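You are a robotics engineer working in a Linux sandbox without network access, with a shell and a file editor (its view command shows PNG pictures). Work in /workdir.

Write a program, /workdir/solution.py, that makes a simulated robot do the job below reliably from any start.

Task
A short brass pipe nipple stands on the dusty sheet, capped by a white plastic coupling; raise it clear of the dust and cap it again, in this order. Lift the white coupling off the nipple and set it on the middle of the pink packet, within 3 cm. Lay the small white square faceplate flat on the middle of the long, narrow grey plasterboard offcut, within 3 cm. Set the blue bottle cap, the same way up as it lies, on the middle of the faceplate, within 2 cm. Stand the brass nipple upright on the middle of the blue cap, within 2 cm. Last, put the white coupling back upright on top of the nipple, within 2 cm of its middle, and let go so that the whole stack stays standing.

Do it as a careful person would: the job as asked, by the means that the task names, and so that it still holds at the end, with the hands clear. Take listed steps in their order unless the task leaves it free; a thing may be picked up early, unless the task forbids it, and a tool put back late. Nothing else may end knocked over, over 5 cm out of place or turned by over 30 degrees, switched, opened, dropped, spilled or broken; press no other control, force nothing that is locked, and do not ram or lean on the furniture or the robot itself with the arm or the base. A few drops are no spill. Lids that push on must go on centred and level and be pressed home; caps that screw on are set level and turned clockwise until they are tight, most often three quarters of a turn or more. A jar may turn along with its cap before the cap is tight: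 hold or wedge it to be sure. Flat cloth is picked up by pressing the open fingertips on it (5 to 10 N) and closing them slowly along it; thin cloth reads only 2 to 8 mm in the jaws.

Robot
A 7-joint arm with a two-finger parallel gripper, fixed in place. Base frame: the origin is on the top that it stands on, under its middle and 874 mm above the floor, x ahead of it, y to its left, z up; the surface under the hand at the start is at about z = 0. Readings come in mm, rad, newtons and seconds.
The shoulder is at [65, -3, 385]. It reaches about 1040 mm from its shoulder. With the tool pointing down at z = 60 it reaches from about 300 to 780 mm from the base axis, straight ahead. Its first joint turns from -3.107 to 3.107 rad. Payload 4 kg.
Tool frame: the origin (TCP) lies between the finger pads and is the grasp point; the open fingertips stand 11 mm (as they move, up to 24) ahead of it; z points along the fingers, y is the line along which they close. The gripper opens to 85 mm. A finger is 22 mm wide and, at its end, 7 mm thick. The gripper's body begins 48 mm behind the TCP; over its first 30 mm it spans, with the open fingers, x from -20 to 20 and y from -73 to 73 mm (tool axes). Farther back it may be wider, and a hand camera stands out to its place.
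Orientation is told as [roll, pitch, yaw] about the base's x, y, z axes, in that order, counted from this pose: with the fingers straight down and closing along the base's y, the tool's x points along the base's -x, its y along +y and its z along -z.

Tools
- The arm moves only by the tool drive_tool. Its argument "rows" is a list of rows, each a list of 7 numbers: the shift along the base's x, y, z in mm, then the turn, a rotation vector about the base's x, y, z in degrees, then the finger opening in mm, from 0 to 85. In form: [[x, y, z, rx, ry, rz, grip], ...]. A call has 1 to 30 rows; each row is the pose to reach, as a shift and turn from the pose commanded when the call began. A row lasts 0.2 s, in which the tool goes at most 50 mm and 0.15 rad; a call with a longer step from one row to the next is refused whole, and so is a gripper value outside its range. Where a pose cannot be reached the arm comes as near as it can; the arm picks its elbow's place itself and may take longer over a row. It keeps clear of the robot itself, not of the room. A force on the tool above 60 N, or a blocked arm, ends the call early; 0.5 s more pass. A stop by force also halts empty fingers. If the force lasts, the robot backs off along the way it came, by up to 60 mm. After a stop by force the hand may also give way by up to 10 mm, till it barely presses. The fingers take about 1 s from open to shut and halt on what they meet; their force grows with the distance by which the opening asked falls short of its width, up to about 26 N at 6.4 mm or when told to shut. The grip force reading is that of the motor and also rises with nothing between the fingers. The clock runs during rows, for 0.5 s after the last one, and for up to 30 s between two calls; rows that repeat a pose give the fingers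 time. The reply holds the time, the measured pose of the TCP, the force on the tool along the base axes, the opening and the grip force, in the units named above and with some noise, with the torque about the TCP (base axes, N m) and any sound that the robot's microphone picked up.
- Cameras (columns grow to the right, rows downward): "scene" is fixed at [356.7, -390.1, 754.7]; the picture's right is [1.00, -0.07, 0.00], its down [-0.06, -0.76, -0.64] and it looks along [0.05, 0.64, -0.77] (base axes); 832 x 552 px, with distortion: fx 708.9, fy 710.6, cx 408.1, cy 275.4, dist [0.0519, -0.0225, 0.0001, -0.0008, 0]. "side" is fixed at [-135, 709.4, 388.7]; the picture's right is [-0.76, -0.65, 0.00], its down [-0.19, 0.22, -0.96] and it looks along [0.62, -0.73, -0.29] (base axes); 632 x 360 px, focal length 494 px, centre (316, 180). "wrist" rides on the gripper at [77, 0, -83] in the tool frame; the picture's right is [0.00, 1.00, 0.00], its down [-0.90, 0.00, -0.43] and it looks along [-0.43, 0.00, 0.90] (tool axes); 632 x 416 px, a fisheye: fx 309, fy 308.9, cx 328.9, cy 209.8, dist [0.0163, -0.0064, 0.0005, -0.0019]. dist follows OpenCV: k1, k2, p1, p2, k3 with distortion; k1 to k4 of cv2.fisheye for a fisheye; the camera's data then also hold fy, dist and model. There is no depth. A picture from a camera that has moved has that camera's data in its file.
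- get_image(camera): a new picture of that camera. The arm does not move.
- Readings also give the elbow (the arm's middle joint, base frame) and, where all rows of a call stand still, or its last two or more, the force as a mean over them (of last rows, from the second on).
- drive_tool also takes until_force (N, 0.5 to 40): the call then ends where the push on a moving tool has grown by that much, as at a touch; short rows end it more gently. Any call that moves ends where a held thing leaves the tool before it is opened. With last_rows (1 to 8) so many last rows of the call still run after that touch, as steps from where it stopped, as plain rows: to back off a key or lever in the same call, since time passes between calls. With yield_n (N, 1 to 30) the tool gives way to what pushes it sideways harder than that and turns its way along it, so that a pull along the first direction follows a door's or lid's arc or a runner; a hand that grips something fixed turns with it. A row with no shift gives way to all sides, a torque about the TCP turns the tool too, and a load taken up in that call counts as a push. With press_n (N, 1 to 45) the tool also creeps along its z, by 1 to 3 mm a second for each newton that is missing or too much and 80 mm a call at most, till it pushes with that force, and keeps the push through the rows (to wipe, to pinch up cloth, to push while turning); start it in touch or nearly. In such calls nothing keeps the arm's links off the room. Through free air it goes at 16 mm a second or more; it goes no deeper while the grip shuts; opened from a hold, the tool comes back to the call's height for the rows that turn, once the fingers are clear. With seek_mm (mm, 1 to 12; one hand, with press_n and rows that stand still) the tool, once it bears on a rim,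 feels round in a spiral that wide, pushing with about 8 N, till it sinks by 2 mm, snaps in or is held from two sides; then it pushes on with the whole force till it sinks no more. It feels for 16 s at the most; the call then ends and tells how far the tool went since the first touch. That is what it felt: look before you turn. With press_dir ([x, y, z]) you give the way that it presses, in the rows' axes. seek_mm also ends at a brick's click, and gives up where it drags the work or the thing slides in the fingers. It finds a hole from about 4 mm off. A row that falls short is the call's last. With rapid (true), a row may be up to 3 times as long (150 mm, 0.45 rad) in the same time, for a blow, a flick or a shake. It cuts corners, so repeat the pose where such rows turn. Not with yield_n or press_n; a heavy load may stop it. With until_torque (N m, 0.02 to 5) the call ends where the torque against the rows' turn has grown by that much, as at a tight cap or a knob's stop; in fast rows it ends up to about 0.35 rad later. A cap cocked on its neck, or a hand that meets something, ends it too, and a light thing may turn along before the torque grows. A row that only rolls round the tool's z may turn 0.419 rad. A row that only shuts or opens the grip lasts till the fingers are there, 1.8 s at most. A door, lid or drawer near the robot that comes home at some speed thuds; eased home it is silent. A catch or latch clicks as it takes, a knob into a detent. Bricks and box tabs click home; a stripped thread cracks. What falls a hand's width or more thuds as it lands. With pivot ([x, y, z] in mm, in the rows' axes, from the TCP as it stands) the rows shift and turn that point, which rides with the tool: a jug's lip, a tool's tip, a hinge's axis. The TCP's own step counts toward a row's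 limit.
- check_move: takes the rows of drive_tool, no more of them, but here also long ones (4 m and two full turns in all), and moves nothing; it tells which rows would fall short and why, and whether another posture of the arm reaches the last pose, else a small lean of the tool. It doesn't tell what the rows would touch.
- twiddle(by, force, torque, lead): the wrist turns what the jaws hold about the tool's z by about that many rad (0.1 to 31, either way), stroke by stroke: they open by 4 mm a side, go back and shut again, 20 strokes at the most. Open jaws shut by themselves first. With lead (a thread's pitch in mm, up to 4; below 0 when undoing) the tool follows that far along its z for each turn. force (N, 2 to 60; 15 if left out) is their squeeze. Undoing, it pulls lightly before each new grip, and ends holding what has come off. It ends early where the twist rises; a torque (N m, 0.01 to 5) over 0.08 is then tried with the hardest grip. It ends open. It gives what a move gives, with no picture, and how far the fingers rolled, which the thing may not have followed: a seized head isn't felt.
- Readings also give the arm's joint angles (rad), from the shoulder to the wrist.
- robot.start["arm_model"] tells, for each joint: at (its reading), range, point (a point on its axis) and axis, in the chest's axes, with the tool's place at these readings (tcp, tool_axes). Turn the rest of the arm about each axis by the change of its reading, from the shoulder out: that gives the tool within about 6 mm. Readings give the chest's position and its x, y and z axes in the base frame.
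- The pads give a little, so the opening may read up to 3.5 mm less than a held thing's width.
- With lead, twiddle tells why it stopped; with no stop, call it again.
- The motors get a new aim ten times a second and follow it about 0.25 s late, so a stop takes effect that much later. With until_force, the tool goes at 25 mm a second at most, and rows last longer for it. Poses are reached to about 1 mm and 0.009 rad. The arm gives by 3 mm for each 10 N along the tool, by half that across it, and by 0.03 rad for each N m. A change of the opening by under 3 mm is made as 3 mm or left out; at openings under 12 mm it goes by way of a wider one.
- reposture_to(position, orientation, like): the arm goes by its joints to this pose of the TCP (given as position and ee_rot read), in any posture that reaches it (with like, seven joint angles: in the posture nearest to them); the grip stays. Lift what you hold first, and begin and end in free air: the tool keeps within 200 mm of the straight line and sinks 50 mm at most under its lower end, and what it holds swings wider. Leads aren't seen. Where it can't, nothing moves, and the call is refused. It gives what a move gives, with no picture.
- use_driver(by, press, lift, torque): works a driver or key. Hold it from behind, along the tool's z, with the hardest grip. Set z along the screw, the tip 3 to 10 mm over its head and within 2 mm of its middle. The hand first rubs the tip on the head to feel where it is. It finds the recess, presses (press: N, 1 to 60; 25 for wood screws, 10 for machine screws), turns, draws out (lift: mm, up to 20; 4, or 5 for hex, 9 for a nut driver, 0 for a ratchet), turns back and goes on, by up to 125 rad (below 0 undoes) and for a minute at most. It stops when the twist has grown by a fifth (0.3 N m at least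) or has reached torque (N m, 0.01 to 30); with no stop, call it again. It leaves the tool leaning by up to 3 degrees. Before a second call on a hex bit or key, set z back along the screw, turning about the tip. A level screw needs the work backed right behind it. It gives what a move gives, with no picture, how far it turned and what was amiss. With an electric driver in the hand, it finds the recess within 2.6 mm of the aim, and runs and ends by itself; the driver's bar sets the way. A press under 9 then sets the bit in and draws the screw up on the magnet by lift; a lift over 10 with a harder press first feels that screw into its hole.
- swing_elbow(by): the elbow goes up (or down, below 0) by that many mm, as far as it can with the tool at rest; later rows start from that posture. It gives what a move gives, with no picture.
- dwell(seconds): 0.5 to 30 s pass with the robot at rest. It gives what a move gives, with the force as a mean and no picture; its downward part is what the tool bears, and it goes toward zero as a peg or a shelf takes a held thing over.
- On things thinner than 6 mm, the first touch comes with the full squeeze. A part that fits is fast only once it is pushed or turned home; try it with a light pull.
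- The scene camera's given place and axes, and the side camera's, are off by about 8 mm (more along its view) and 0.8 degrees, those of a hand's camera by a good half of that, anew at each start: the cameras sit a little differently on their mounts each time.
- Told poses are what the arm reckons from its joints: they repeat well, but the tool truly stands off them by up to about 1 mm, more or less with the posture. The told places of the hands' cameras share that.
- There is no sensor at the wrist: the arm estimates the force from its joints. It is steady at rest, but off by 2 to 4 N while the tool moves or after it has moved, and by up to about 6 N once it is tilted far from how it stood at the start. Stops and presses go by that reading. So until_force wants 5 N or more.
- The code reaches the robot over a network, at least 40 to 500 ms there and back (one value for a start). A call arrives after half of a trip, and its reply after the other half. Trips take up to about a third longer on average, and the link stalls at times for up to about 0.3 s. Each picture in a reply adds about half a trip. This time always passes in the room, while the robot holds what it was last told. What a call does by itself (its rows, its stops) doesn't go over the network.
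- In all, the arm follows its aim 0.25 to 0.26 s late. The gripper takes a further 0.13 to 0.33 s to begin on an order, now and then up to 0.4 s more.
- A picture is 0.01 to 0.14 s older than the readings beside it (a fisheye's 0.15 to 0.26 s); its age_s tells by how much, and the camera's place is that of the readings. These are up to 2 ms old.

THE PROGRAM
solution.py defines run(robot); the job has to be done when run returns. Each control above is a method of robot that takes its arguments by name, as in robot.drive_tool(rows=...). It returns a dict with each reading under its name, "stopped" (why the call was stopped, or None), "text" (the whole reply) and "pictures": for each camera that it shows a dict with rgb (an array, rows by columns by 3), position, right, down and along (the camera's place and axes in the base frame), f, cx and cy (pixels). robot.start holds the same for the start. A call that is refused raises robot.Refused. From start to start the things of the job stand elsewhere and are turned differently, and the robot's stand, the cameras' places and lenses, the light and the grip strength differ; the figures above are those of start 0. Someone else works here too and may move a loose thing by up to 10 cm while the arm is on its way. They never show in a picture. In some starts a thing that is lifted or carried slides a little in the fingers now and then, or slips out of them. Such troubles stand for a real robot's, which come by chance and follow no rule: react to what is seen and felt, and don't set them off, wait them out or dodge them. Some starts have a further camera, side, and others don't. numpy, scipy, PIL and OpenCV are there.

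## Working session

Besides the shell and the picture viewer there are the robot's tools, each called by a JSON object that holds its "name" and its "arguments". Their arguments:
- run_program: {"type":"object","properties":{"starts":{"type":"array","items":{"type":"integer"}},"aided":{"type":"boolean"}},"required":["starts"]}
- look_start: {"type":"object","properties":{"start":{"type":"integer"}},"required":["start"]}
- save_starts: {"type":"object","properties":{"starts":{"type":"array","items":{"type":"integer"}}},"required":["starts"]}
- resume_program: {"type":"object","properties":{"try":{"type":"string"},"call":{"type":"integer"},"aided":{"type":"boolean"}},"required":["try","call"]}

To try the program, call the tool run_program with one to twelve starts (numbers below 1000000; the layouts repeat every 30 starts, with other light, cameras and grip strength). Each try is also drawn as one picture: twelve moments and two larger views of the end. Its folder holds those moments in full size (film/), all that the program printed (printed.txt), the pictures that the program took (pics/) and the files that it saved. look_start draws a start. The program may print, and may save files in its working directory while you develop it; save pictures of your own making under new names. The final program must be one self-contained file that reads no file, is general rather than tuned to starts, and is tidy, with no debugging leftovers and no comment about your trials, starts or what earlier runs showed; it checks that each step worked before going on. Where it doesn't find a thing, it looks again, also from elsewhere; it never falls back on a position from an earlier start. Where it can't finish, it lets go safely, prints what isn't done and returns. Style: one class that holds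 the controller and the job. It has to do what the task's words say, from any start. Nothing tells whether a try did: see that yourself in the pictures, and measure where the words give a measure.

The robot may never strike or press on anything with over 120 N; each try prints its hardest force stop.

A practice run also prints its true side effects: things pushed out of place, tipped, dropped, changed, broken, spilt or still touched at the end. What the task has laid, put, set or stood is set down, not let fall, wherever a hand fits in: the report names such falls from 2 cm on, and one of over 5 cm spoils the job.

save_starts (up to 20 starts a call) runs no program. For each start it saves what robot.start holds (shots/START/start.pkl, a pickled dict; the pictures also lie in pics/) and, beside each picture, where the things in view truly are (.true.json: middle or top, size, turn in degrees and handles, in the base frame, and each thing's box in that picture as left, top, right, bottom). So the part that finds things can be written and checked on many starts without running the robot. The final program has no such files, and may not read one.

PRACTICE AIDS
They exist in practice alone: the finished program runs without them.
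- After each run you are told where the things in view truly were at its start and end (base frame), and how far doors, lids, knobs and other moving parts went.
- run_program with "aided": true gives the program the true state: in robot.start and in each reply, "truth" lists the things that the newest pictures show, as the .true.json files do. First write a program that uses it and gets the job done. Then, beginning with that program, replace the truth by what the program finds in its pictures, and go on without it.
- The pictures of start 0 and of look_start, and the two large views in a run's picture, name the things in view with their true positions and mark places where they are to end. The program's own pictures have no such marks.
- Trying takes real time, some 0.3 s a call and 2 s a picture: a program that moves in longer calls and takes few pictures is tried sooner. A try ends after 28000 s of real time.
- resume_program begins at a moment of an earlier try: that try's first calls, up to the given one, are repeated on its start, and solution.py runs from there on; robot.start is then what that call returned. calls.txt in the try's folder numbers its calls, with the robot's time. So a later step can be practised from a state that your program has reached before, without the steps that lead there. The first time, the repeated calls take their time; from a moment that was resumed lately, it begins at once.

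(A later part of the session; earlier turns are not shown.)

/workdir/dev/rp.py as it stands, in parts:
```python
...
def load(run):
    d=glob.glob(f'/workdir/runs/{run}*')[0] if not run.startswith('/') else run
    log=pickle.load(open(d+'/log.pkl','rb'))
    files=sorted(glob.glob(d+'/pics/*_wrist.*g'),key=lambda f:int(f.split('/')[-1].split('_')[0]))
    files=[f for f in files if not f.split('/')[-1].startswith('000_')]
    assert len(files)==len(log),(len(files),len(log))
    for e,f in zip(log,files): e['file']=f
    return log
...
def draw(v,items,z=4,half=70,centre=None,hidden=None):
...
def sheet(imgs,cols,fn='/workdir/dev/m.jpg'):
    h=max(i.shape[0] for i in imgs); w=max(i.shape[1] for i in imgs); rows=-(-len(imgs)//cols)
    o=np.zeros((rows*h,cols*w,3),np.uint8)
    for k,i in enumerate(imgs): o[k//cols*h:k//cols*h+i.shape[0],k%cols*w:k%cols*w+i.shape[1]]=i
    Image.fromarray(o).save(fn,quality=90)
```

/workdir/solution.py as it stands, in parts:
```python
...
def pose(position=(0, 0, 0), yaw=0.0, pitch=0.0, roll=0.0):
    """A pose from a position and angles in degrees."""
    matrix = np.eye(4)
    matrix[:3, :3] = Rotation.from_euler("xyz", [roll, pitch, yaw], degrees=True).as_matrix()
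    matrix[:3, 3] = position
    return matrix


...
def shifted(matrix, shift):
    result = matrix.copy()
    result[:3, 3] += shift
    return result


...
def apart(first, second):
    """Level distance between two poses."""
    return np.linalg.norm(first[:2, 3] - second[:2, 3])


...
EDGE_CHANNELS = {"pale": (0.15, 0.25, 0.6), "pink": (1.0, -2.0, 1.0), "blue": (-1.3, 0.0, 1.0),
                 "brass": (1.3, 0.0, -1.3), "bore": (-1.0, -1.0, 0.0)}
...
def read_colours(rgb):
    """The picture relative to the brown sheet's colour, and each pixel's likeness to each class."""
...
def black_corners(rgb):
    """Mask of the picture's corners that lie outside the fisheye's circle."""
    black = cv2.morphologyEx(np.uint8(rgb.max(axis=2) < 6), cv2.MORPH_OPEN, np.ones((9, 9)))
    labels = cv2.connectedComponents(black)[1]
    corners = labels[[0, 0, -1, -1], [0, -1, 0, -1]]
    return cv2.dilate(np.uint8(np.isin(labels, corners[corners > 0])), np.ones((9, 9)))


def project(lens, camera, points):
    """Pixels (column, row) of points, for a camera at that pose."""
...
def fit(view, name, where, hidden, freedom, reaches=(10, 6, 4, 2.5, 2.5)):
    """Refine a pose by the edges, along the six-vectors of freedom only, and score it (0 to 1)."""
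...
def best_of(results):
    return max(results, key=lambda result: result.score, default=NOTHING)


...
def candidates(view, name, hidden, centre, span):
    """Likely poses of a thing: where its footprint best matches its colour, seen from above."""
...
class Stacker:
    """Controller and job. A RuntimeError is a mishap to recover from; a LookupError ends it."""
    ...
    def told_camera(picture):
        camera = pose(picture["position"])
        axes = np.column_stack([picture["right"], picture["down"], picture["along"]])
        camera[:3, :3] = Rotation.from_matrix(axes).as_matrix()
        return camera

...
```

{"name": "run_program", "arguments": {"starts": [173,175,176,177,178,179,180,181,182,183,186,204]}}

```text
start 173: the program ran to its end; ended at 228 s after 133 calls; force stops 0; side effects: none; picture: runs/017_start173/film.png
truly, at the start (base frame, mm): white pipe coupling middle [750.0, 220.0, 44.0], turned 180.0 degrees; wall plug packet middle [685.0, 98.0, 10.0], turned -177.0 degrees; blank faceplate middle [435.0, 35.0, 5.0], turned -78.0 degrees; plasterboard offcut middle [480.0, 220.0, 6.0], turned 180.0 degrees; bottle cap middle [548.0, 130.0, 9.0], turned -15.0 degrees; brass nipple middle [750.0, 220.0, 20.0], turned 180.0 degrees; plaster flake middle [240.0, 19.0, 3.0], turned -113.0 degrees
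truly, at the end (base frame, mm): white pipe coupling middle [481.0, 220.0, 84.0], turned -75.0 degrees; wall plug packet middle [685.0, 98.0, 10.0], turned -177.0 degrees; blank faceplate middle [481.0, 220.0, 17.0], turned -90.0 degrees; plasterboard offcut middle [480.0, 220.0, 6.0], turned 180.0 degrees; bottle cap middle [482.0, 220.0, 30.0], turned -46.0 degrees; brass nipple middle [481.0, 220.0, 59.0], turned -150.0 degrees; red-tipped batten middle [400.0, 412.0, 29.0], turned -159.0 degrees; plaster flake middle [240.0, 19.0, 3.0], turned -113.0 degrees; plaster flake middle [160.0, 120.0, 3.0], turned -71.0 degrees
Done: the stack stands, with the coupling back on the nipple.

start 175: the program ran to its end; ended at 223 s after 145 calls; force stops 0; side effects: none; picture: runs/017_start175/film.png
truly, at the start (base frame, mm): white pipe coupling middle [750.0, 220.0, 44.0], turned 180.0 degrees; wall plug packet middle [670.0, 18.0, 10.0], turned 116.0 degrees; blank faceplate middle [403.0, -6.0, 5.0], turned -84.0 degrees; plasterboard offcut middle [348.0, 149.0, 6.0], turned 151.0 degrees; bottle cap middle [674.0, 173.0, 9.0], turned -78.0 degrees; brass nipple middle [750.0, 220.0, 20.0], turned 180.0 degrees
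truly, at the end (base frame, mm): white pipe coupling middle [350.0, 150.0, 84.0], turned -133.0 degrees; wall plug packet middle [670.0, 18.0, 10.0], turned 116.0 degrees; blank faceplate middle [349.0, 149.0, 17.0], turned -119.0 degrees; plasterboard offcut middle [348.0, 149.0, 6.0], turned 151.0 degrees; bottle cap middle [350.0, 149.0, 30.0], turned -64.0 degrees; brass nipple middle [350.0, 150.0, 59.0], turned -149.0 degrees; plaster flake middle [240.0, 19.0, 3.0], turned -113.0 degrees; plaster flake middle [160.0, 120.0, 3.0], turned -71.0 degrees; red-tipped batten middle [400.0, 412.0, 29.0], turned -159.0 degrees
truly, parts that move: moisture meter switch turns from 0 (shut) to 90 (open) degrees: 0 at the start, 0 to 0 on the way, 0 at the end
Done: the stack stands, with the coupling back on the nipple.

start 176: the program ran to its end; ended at 224 s after 129 calls; force stops 0; side effects: none; picture: runs/017_start176/film.png
truly, at the start (base frame, mm): white pipe coupling middle [750.0, 220.0, 44.0], turned 180.0 degrees; wall plug packet middle [621.0, -25.0, 10.0], turned -177.0 degrees; blank faceplate middle [470.0, 15.0, 5.0], turned -91.0 degrees; plasterboard offcut middle [480.0, 220.0, 6.0], turned 180.0 degrees; bottle cap middle [712.0, 76.0, 9.0], turned -100.0 degrees; brass nipple middle [750.0, 220.0, 20.0], turned 180.0 degrees
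truly, at the end (base frame, mm): white pipe coupling middle [482.0, 222.0, 84.0], turned 105.0 degrees; wall plug packet middle [621.0, -25.0, 10.0], turned -177.0 degrees; blank faceplate middle [481.0, 220.0, 17.0], turned -90.0 degrees; plasterboard offcut middle [480.0, 220.0, 6.0], turned -180.0 degrees; bottle cap middle [482.0, 222.0, 30.0], turned -70.0 degrees; brass nipple middle [482.0, 222.0, 59.0], turned -149.0 degrees; red-tipped batten middle [400.0, 413.0, 29.0], turned -159.0 degrees; plaster flake middle [240.0, 19.0, 3.0], turned -113.0 degrees; plaster flake middle [160.0, 120.0, 3.0], turned -71.0 degrees
truly, parts that move: drywall screw gun clutch ring turns from 0 (shut) to 360 (open) degrees: 0 at the start, 0 to 0 on the way, 0 at the end
Done: the stack stands, with the coupling back on the nipple.

start 177: the program ran to its end; ended at 213 s after 133 calls; force stops 0; side effects: none; picture: runs/017_start177/film.png
truly, at the start (base frame, mm): white pipe coupling middle [750.0, 220.0, 44.0], turned 180.0 degrees; wall plug packet middle [489.0, 41.0, 10.0], turned -17.0 degrees; blank faceplate middle [359.0, 49.0, 5.0], turned -24.0 degrees; plasterboard offcut middle [507.0, 176.0, 6.0], turned -178.0 degrees; bottle cap middle [674.0, 142.0, 9.0], turned 119.0 degrees; brass nipple middle [750.0, 220.0, 20.0], turned 180.0 degrees; red-tipped batten middle [400.0, 412.0, 29.0], turned -159.0 degrees; black pipe socket middle [124.0, 545.0, 29.0], turned 180.0 degrees; plaster flake middle [160.0, 120.0, 3.0], turned -71.0 degrees; plaster flake middle [240.0, 19.0, 3.0], turned -113.0 degrees; black waste pipe middle [423.0, 697.0, 36.0], turned 180.0 degrees
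truly, at the end (base frame, mm): white pipe coupling middle [509.0, 176.0, 84.0], turned -102.0 degrees; wall plug packet middle [489.0, 41.0, 10.0], turned -17.0 degrees; blank faceplate middle [509.0, 176.0, 17.0], turned 2.0 degrees; plasterboard offcut middle [507.0, 176.0, 6.0], turned -178.0 degrees; bottle cap middle [510.0, 176.0, 30.0], turned 122.0 degrees; brass nipple middle [510.0, 176.0, 59.0], turned -163.0 degrees; red-tipped batten middle [400.0, 412.0, 29.0], turned -159.0 degrees; plaster flake middle [240.0, 19.0, 3.0], turned -113.0 degrees; plaster flake middle [160.0, 120.0, 3.0], turned -71.0 degrees; work gloves middle [903.0, 40.0, 13.0], turned 0.0 degrees
Done: the stack stands, with the coupling back on the nipple.

start 178: the program ran to its end; ended at 207 s after 132 calls; force stops 0; side effects: none; picture: runs/017_start178/film.png
truly, at the start (base frame, mm): white pipe coupling middle [700.0, 220.0, 44.0], turned 180.0 degrees; wall plug packet middle [589.0, 18.0, 10.0], turned 41.0 degrees; blank faceplate middle [415.0, -31.0, 5.0], turned -71.0 degrees; plasterboard offcut middle [339.0, 101.0, 6.0], turned 23.0 degrees; bottle cap middle [644.0, 177.0, 9.0], turned -130.0 degrees; brass nipple middle [700.0, 220.0, 20.0], turned 180.0 degrees; work gloves middle [853.0, 40.0, 13.0], turned 0.0 degrees; plaster flake middle [190.0, 19.0, 3.0], turned -113.0 degrees
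truly, at the end (base frame, mm): white pipe coupling middle [339.0, 101.0, 84.0], turned 141.0 degrees; wall plug packet middle [589.0, 18.0, 10.0], turned 41.0 degrees; blank faceplate middle [339.0, 101.0, 17.0], turned -68.0 degrees; plasterboard offcut middle [339.0, 101.0, 6.0], turned 23.0 degrees; bottle cap middle [339.0, 101.0, 30.0], turned -123.0 degrees; brass nipple middle [339.0, 101.0, 59.0], turned -159.0 degrees; plaster flake middle [190.0, 19.0, 3.0], turned -113.0 degrees; plaster flake middle [110.0, 120.0, 3.0], turned -71.0 degrees; red-tipped batten middle [350.0, 412.0, 29.0], turned -159.0 degrees
Done: the stack stands, with the coupling back on the nipple.

start 179: the program ran to its end; ended at 218 s after 135 calls; force stops 0; side effects: none; picture: runs/017_start179/film.png
truly, at the start (base frame, mm): white pipe coupling middle [700.0, 220.0, 44.0], turned 180.0 degrees; wall plug packet middle [539.0, -59.0, 10.0], turned 105.0 degrees; blank faceplate middle [364.0, -28.0, 5.0], turned -70.0 degrees; plasterboard offcut middle [374.0, 125.0, 6.0], turned -113.0 degrees; bottle cap middle [476.0, 107.0, 9.0], turned -14.0 degrees; brass nipple middle [700.0, 220.0, 20.0], turned 180.0 degrees; work gloves middle [853.0, 40.0, 13.0], turned 0.0 degrees; plaster flake middle [190.0, 19.0, 3.0], turned -113.0 degrees
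truly, at the end (base frame, mm): white pipe coupling middle [373.0, 127.0, 84.0], turned -144.0 degrees; wall plug packet middle [539.0, -59.0, 10.0], turned 105.0 degrees; blank faceplate middle [373.0, 127.0, 17.0], turned 68.0 degrees; plasterboard offcut middle [374.0, 125.0, 6.0], turned -113.0 degrees; bottle cap middle [374.0, 127.0, 30.0], turned 18.0 degrees; brass nipple middle [374.0, 126.0, 59.0], turned -158.0 degrees; plaster flake middle [190.0, 19.0, 3.0], turned -113.0 degrees; plaster flake middle [110.0, 120.0, 3.0], turned -71.0 degrees; red-tipped batten middle [350.0, 412.0, 29.0], turned -159.0 degrees
Done: the stack stands, with the coupling back on the nipple.

start 180: the program ran to its end; ended at 265 s after 154 calls; force stops 0; side effects: none; picture: runs/017_start180/film.png
truly, at the start (base frame, mm): white pipe coupling middle [750.0, 220.0, 44.0], turned 180.0 degrees; wall plug packet middle [638.0, 8.0, 10.0], turned -45.0 degrees; blank faceplate middle [365.0, 26.0, 5.0], turned 109.0 degrees; plasterboard offcut middle [326.0, 142.0, 6.0], turned -169.0 degrees; bottle cap middle [668.0, 186.0, 9.0], turned -163.0 degrees; brass nipple middle [750.0, 220.0, 20.0], turned 180.0 degrees; plaster flake middle [240.0, 19.0, 3.0], turned -113.0 degrees; red-tipped batten middle [400.0, 412.0, 29.0], turned -159.0 degrees; plaster flake middle [160.0, 120.0, 3.0], turned -71.0 degrees
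truly, at the end (base frame, mm): white pipe coupling middle [327.0, 143.0, 84.0], turned -121.0 degrees; wall plug packet middle [638.0, 8.0, 10.0], turned -45.0 degrees; blank faceplate middle [327.0, 142.0, 17.0], turned 102.0 degrees; plasterboard offcut middle [326.0, 142.0, 6.0], turned -169.0 degrees; bottle cap middle [328.0, 142.0, 30.0], turned -152.0 degrees; brass nipple middle [327.0, 143.0, 59.0], turned 162.0 degrees; plaster flake middle [240.0, 19.0, 3.0], turned -113.0 degrees; plaster flake middle [160.0, 120.0, 3.0], turned -71.0 degrees; red-tipped batten middle [400.0, 412.0, 29.0], turned -159.0 degrees
Trying again: the cap slipped out of the fingers.
Done: the stack stands, with the coupling back on the nipple.

start 181: the program ran to its end; ended at 225 s after 144 calls; force stops 0; side effects: none; picture: runs/017_start181/film.png
truly, at the start (base frame, mm): white pipe coupling middle [750.0, 220.0, 44.0], turned 180.0 degrees; wall plug packet middle [643.0, -28.0, 10.0], turned 173.0 degrees; blank faceplate middle [444.0, 68.0, 5.0], turned -57.0 degrees; plasterboard offcut middle [480.0, 220.0, 6.0], turned 180.0 degrees; bottle cap middle [650.0, 98.0, 9.0], turned 176.0 degrees; brass nipple middle [750.0, 220.0, 20.0], turned 180.0 degrees; red-tipped batten middle [400.0, 412.0, 29.0], turned -159.0 degrees
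truly, at the end (base frame, mm): white pipe coupling middle [480.0, 219.0, 84.0], turned -75.0 degrees; wall plug packet middle [643.0, -28.0, 10.0], turned 173.0 degrees; blank faceplate middle [481.0, 220.0, 17.0], turned -90.0 degrees; plasterboard offcut middle [480.0, 220.0, 6.0], turned 180.0 degrees; bottle cap middle [482.0, 220.0, 30.0], turned -166.0 degrees; brass nipple middle [481.0, 220.0, 59.0], turned -151.0 degrees; red-tipped batten middle [400.0, 412.0, 29.0], turned -159.0 degrees; plaster flake middle [240.0, 19.0, 3.0], turned -113.0 degrees; plaster flake middle [160.0, 120.0, 3.0], turned -71.0 degrees
truly, parts that move: moisture meter switch turns from 0 (shut) to 90 (open) degrees: 0 at the start, 0 to 0 on the way, 0 at the end
Done: the stack stands, with the coupling back on the nipple.

start 182: the program ran to its end; ended at 224 s after 131 calls; force stops 0; side effects: none; picture: runs/017_start182/film.png
truly, at the start (base frame, mm): white pipe coupling middle [750.0, 220.0, 44.0], turned 180.0 degrees; wall plug packet middle [637.0, 83.0, 10.0], turned -166.0 degrees; blank faceplate middle [444.0, 24.0, 5.0], turned 29.0 degrees; plasterboard offcut middle [480.0, 220.0, 6.0], turned 180.0 degrees; bottle cap middle [511.0, 123.0, 9.0], turned -123.0 degrees; brass nipple middle [750.0, 220.0, 20.0], turned 180.0 degrees; plaster flake middle [240.0, 19.0, 3.0], turned -113.0 degrees
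truly, at the end (base frame, mm): white pipe coupling middle [481.0, 219.0, 84.0], turned 108.0 degrees; wall plug packet middle [637.0, 83.0, 10.0], turned -166.0 degrees; blank faceplate middle [481.0, 220.0, 17.0], turned 0.0 degrees; plasterboard offcut middle [480.0, 220.0, 6.0], turned 180.0 degrees; bottle cap middle [482.0, 219.0, 30.0], turned -138.0 degrees; brass nipple middle [482.0, 220.0, 59.0], turned -150.0 degrees; red-tipped batten middle [400.0, 413.0, 29.0], turned -159.0 degrees; plaster flake middle [240.0, 19.0, 3.0], turned -113.0 degrees; plaster flake middle [160.0, 120.0, 3.0], turned -71.0 degrees
Done: the stack stands, with the coupling back on the nipple.

start 183: the program ran to its end; ended at 257 s after 134 calls; force stops 0; side effects: none; picture: runs/017_start183/film.png
truly, at the start (base frame, mm): white pipe coupling middle [750.0, 220.0, 44.0], turned 180.0 degrees; wall plug packet middle [576.0, -47.0, 10.0], turned -4.0 degrees; blank faceplate middle [454.0, 23.0, 5.0], turned -107.0 degrees; plasterboard offcut middle [385.0, 138.0, 6.0], turned -178.0 degrees; bottle cap middle [592.0, 145.0, 9.0], turned -121.0 degrees; brass nipple middle [750.0, 220.0, 20.0], turned 180.0 degrees; plaster flake middle [240.0, 19.0, 3.0], turned -113.0 degrees; plaster flake middle [160.0, 120.0, 3.0], turned -71.0 degrees; red-tipped batten middle [400.0, 413.0, 29.0], turned -159.0 degrees
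truly, at the end (base frame, mm): white pipe coupling middle [387.0, 138.0, 84.0], turned 93.0 degrees; wall plug packet middle [576.0, -47.0, 10.0], turned -4.0 degrees; blank faceplate middle [386.0, 138.0, 17.0], turned -88.0 degrees; plasterboard offcut middle [385.0, 138.0, 6.0], turned -179.0 degrees; bottle cap middle [387.0, 138.0, 30.0], turned -129.0 degrees; brass nipple middle [387.0, 138.0, 59.0], turned -162.0 degrees; plaster flake middle [240.0, 19.0, 3.0], turned -113.0 degrees; plaster flake middle [160.0, 120.0, 3.0], turned -71.0 degrees; red-tipped batten middle [400.0, 413.0, 29.0], turned -159.0 degrees
truly, parts that move: moisture meter switch turns from 0 (shut) to 90 (open) degrees: 0 at the start, 0 to 0 on the way, 0 at the end
Done: the stack stands, with the coupling back on the nipple.

start 186: the program ran to its end; ended at 207 s after 138 calls; force stops 0; side effects: none; picture: runs/017_start186/film.png
truly, at the start (base frame, mm): white pipe coupling middle [750.0, 220.0, 44.0], turned 180.0 degrees; wall plug packet middle [511.0, 12.0, 10.0], turned 162.0 degrees; blank faceplate middle [395.0, 117.0, 5.0], turned 102.0 degrees; plasterboard offcut middle [480.0, 220.0, 6.0], turned 180.0 degrees; bottle cap middle [604.0, 143.0, 9.0], turned 145.0 degrees; brass nipple middle [750.0, 220.0, 20.0], turned 180.0 degrees; red-tipped batten middle [400.0, 413.0, 29.0], turned -159.0 degrees; plaster flake middle [240.0, 19.0, 3.0], turned -113.0 degrees; plaster flake middle [160.0, 120.0, 3.0], turned -71.0 degrees
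truly, at the end (base frame, mm): white pipe coupling middle [483.0, 221.0, 84.0], turned -88.0 degrees; wall plug packet middle [511.0, 12.0, 10.0], turned 162.0 degrees; blank faceplate middle [481.0, 221.0, 17.0], turned 91.0 degrees; plasterboard offcut middle [480.0, 220.0, 6.0], turned -180.0 degrees; bottle cap middle [483.0, 221.0, 30.0], turned 160.0 degrees; brass nipple middle [483.0, 221.0, 59.0], turned -149.0 degrees; red-tipped batten middle [400.0, 413.0, 29.0], turned -159.0 degrees; plaster flake middle [240.0, 19.0, 3.0], turned -113.0 degrees; plaster flake middle [160.0, 120.0, 3.0], turned -71.0 degrees
truly, parts that move: moisture meter switch turns from 0 (shut) to 90 (open) degrees: 0 at the start, 0 to 0 on the way, 0 at the end
Done: the stack stands, with the coupling back on the nipple.

start 204: the program ran to its end; ended at 267 s after 136 calls; force stops 0; side effects: none; picture: runs/017_start204/film.png
truly, at the start (base frame, mm): white pipe coupling middle [750.0, 220.0, 44.0], turned 180.0 degrees; wall plug packet middle [570.0, -12.0, 10.0], turned -69.0 degrees; blank faceplate middle [421.0, -62.0, 5.0], turned 65.0 degrees; plasterboard offcut middle [385.0, 122.0, 6.0], turned -180.0 degrees; bottle cap middle [685.0, 106.0, 9.0], turned -179.0 degrees; brass nipple middle [750.0, 220.0, 20.0], turned 180.0 degrees; plaster flake middle [240.0, 19.0, 3.0], turned -113.0 degrees
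truly, at the end (base frame, mm): white pipe coupling middle [386.0, 123.0, 84.0], turned -164.0 degrees; wall plug packet middle [570.0, -12.0, 10.0], turned -69.0 degrees; blank faceplate middle [385.0, 122.0, 17.0], turned 90.0 degrees; plasterboard offcut middle [385.0, 122.0, 6.0], turned -180.0 degrees; bottle cap middle [386.0, 123.0, 30.0], turned -179.0 degrees; brass nipple middle [387.0, 122.0, 59.0], turned -165.0 degrees; plaster flake middle [240.0, 19.0, 3.0], turned -113.0 degrees; plaster flake middle [160.0, 120.0, 3.0], turned -71.0 degrees; red-tipped batten middle [400.0, 412.0, 29.0], turned -159.0 degrees
Done: the stack stands, with the coupling back on the nipple.
```

```bash
cd /workdir/dev; cat > t15.py <<'E'
from rp import *
import json
tiles=[]; offs=[]
for d in sorted(glob.glob('/workdir/runs/01[67]*')):
    files=[f for f in sorted(glob.glob(d+'/pics/*_wrist.png')) if not f.split('/')[-1].startswith('000')]
    best=None
    for f in files[13:20]:
        pic=json.load(open(f[:-3]+'json')); raw=np.array(Image.open(f).convert('RGB'))
        rgb,col=M.read_colours(raw); cam=M.Stacker.told_camera(pic)
        v=M.Record(lens=pic,camera=cam,hand=cam,rgb=rgb,colours=col,raw=raw,faceplate=None,blind=M.black_corners(raw),channels={n:rgb@np.float32(m) for n,m in M.EDGE_CHANNELS.items()})
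        if cam[2,3]<190: continue
        p=M.best_of(M.fit(v,'packet',g,v.blind,M.SLIDE_AND_RISE,M.WIDE_REACH) for g in M.candidates(v,'packet',v.blind,(*cam[:2,3],10),300))
        if p.score<0.6: continue
        c=M.fit(v,'coupling',M.shifted(p.pose,29*M.UP),v.blind,M.SLIDE,(24,*M.WIDE_REACH))
        if c.score>0.7: best=(v,p,c); break
    if best is None: print(d[-3:],'not measured'); continue
    v,p,c=best; offs.append(round(M.apart(p.pose,c.pose),1))
    t=draw(v,[],z=1,half=125,centre=M.project(v.lens,v.camera,p.pose[:3,3])); cv2.putText(t,d[-3:],(4,18),0,0.6,(255,255,0),2); tiles.append(t)
print(len(offs),offs); sheet(tiles,6)
E
python3 t15.py; md5sum ../solution.py
```

```text
24 [np.float64(0.3), np.float64(0.7), np.float64(1.2), np.float64(0.5), np.float64(0.9), np.float64(0.6), np.float64(0.6), np.float64(1.4), np.float64(0.7), np.float64(0.9), np.float64(0.8), np.float64(1.1), np.float64(1.4), np.float64(0.5), np.float64(1.2), np.float64(1.0), np.float64(0.8), np.float64(0.4), np.float64(0.6), np.float64(1.3), np.float64(1.4), np.float64(1.5), np.float64(0.3), np.float64(0.9)]
06a264ff5bc74d6a51cd8b7a390bb609  ../solution.py
```

View /workdir/runs/017_start180/film.png

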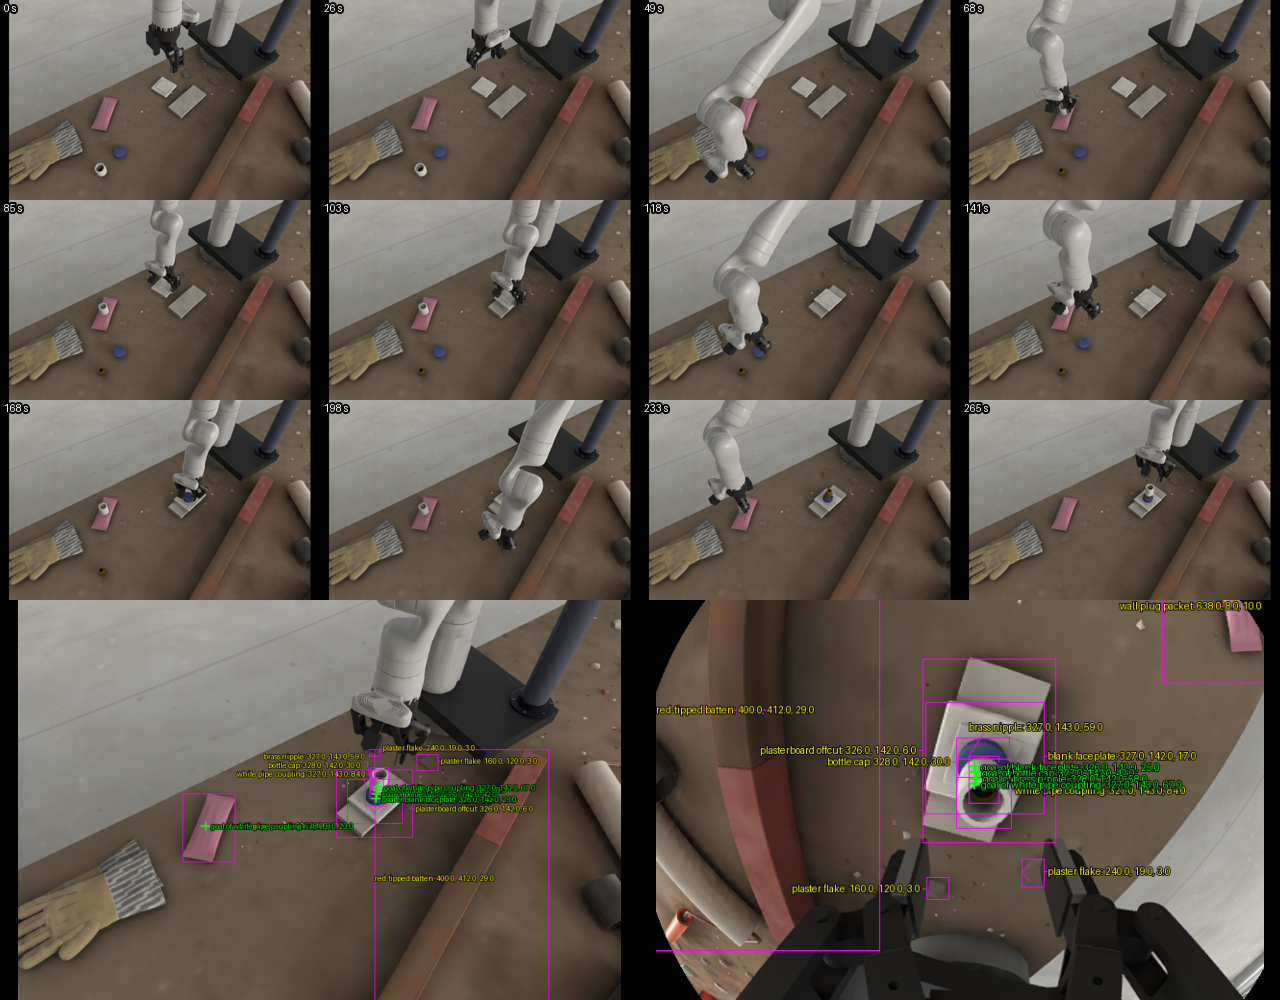

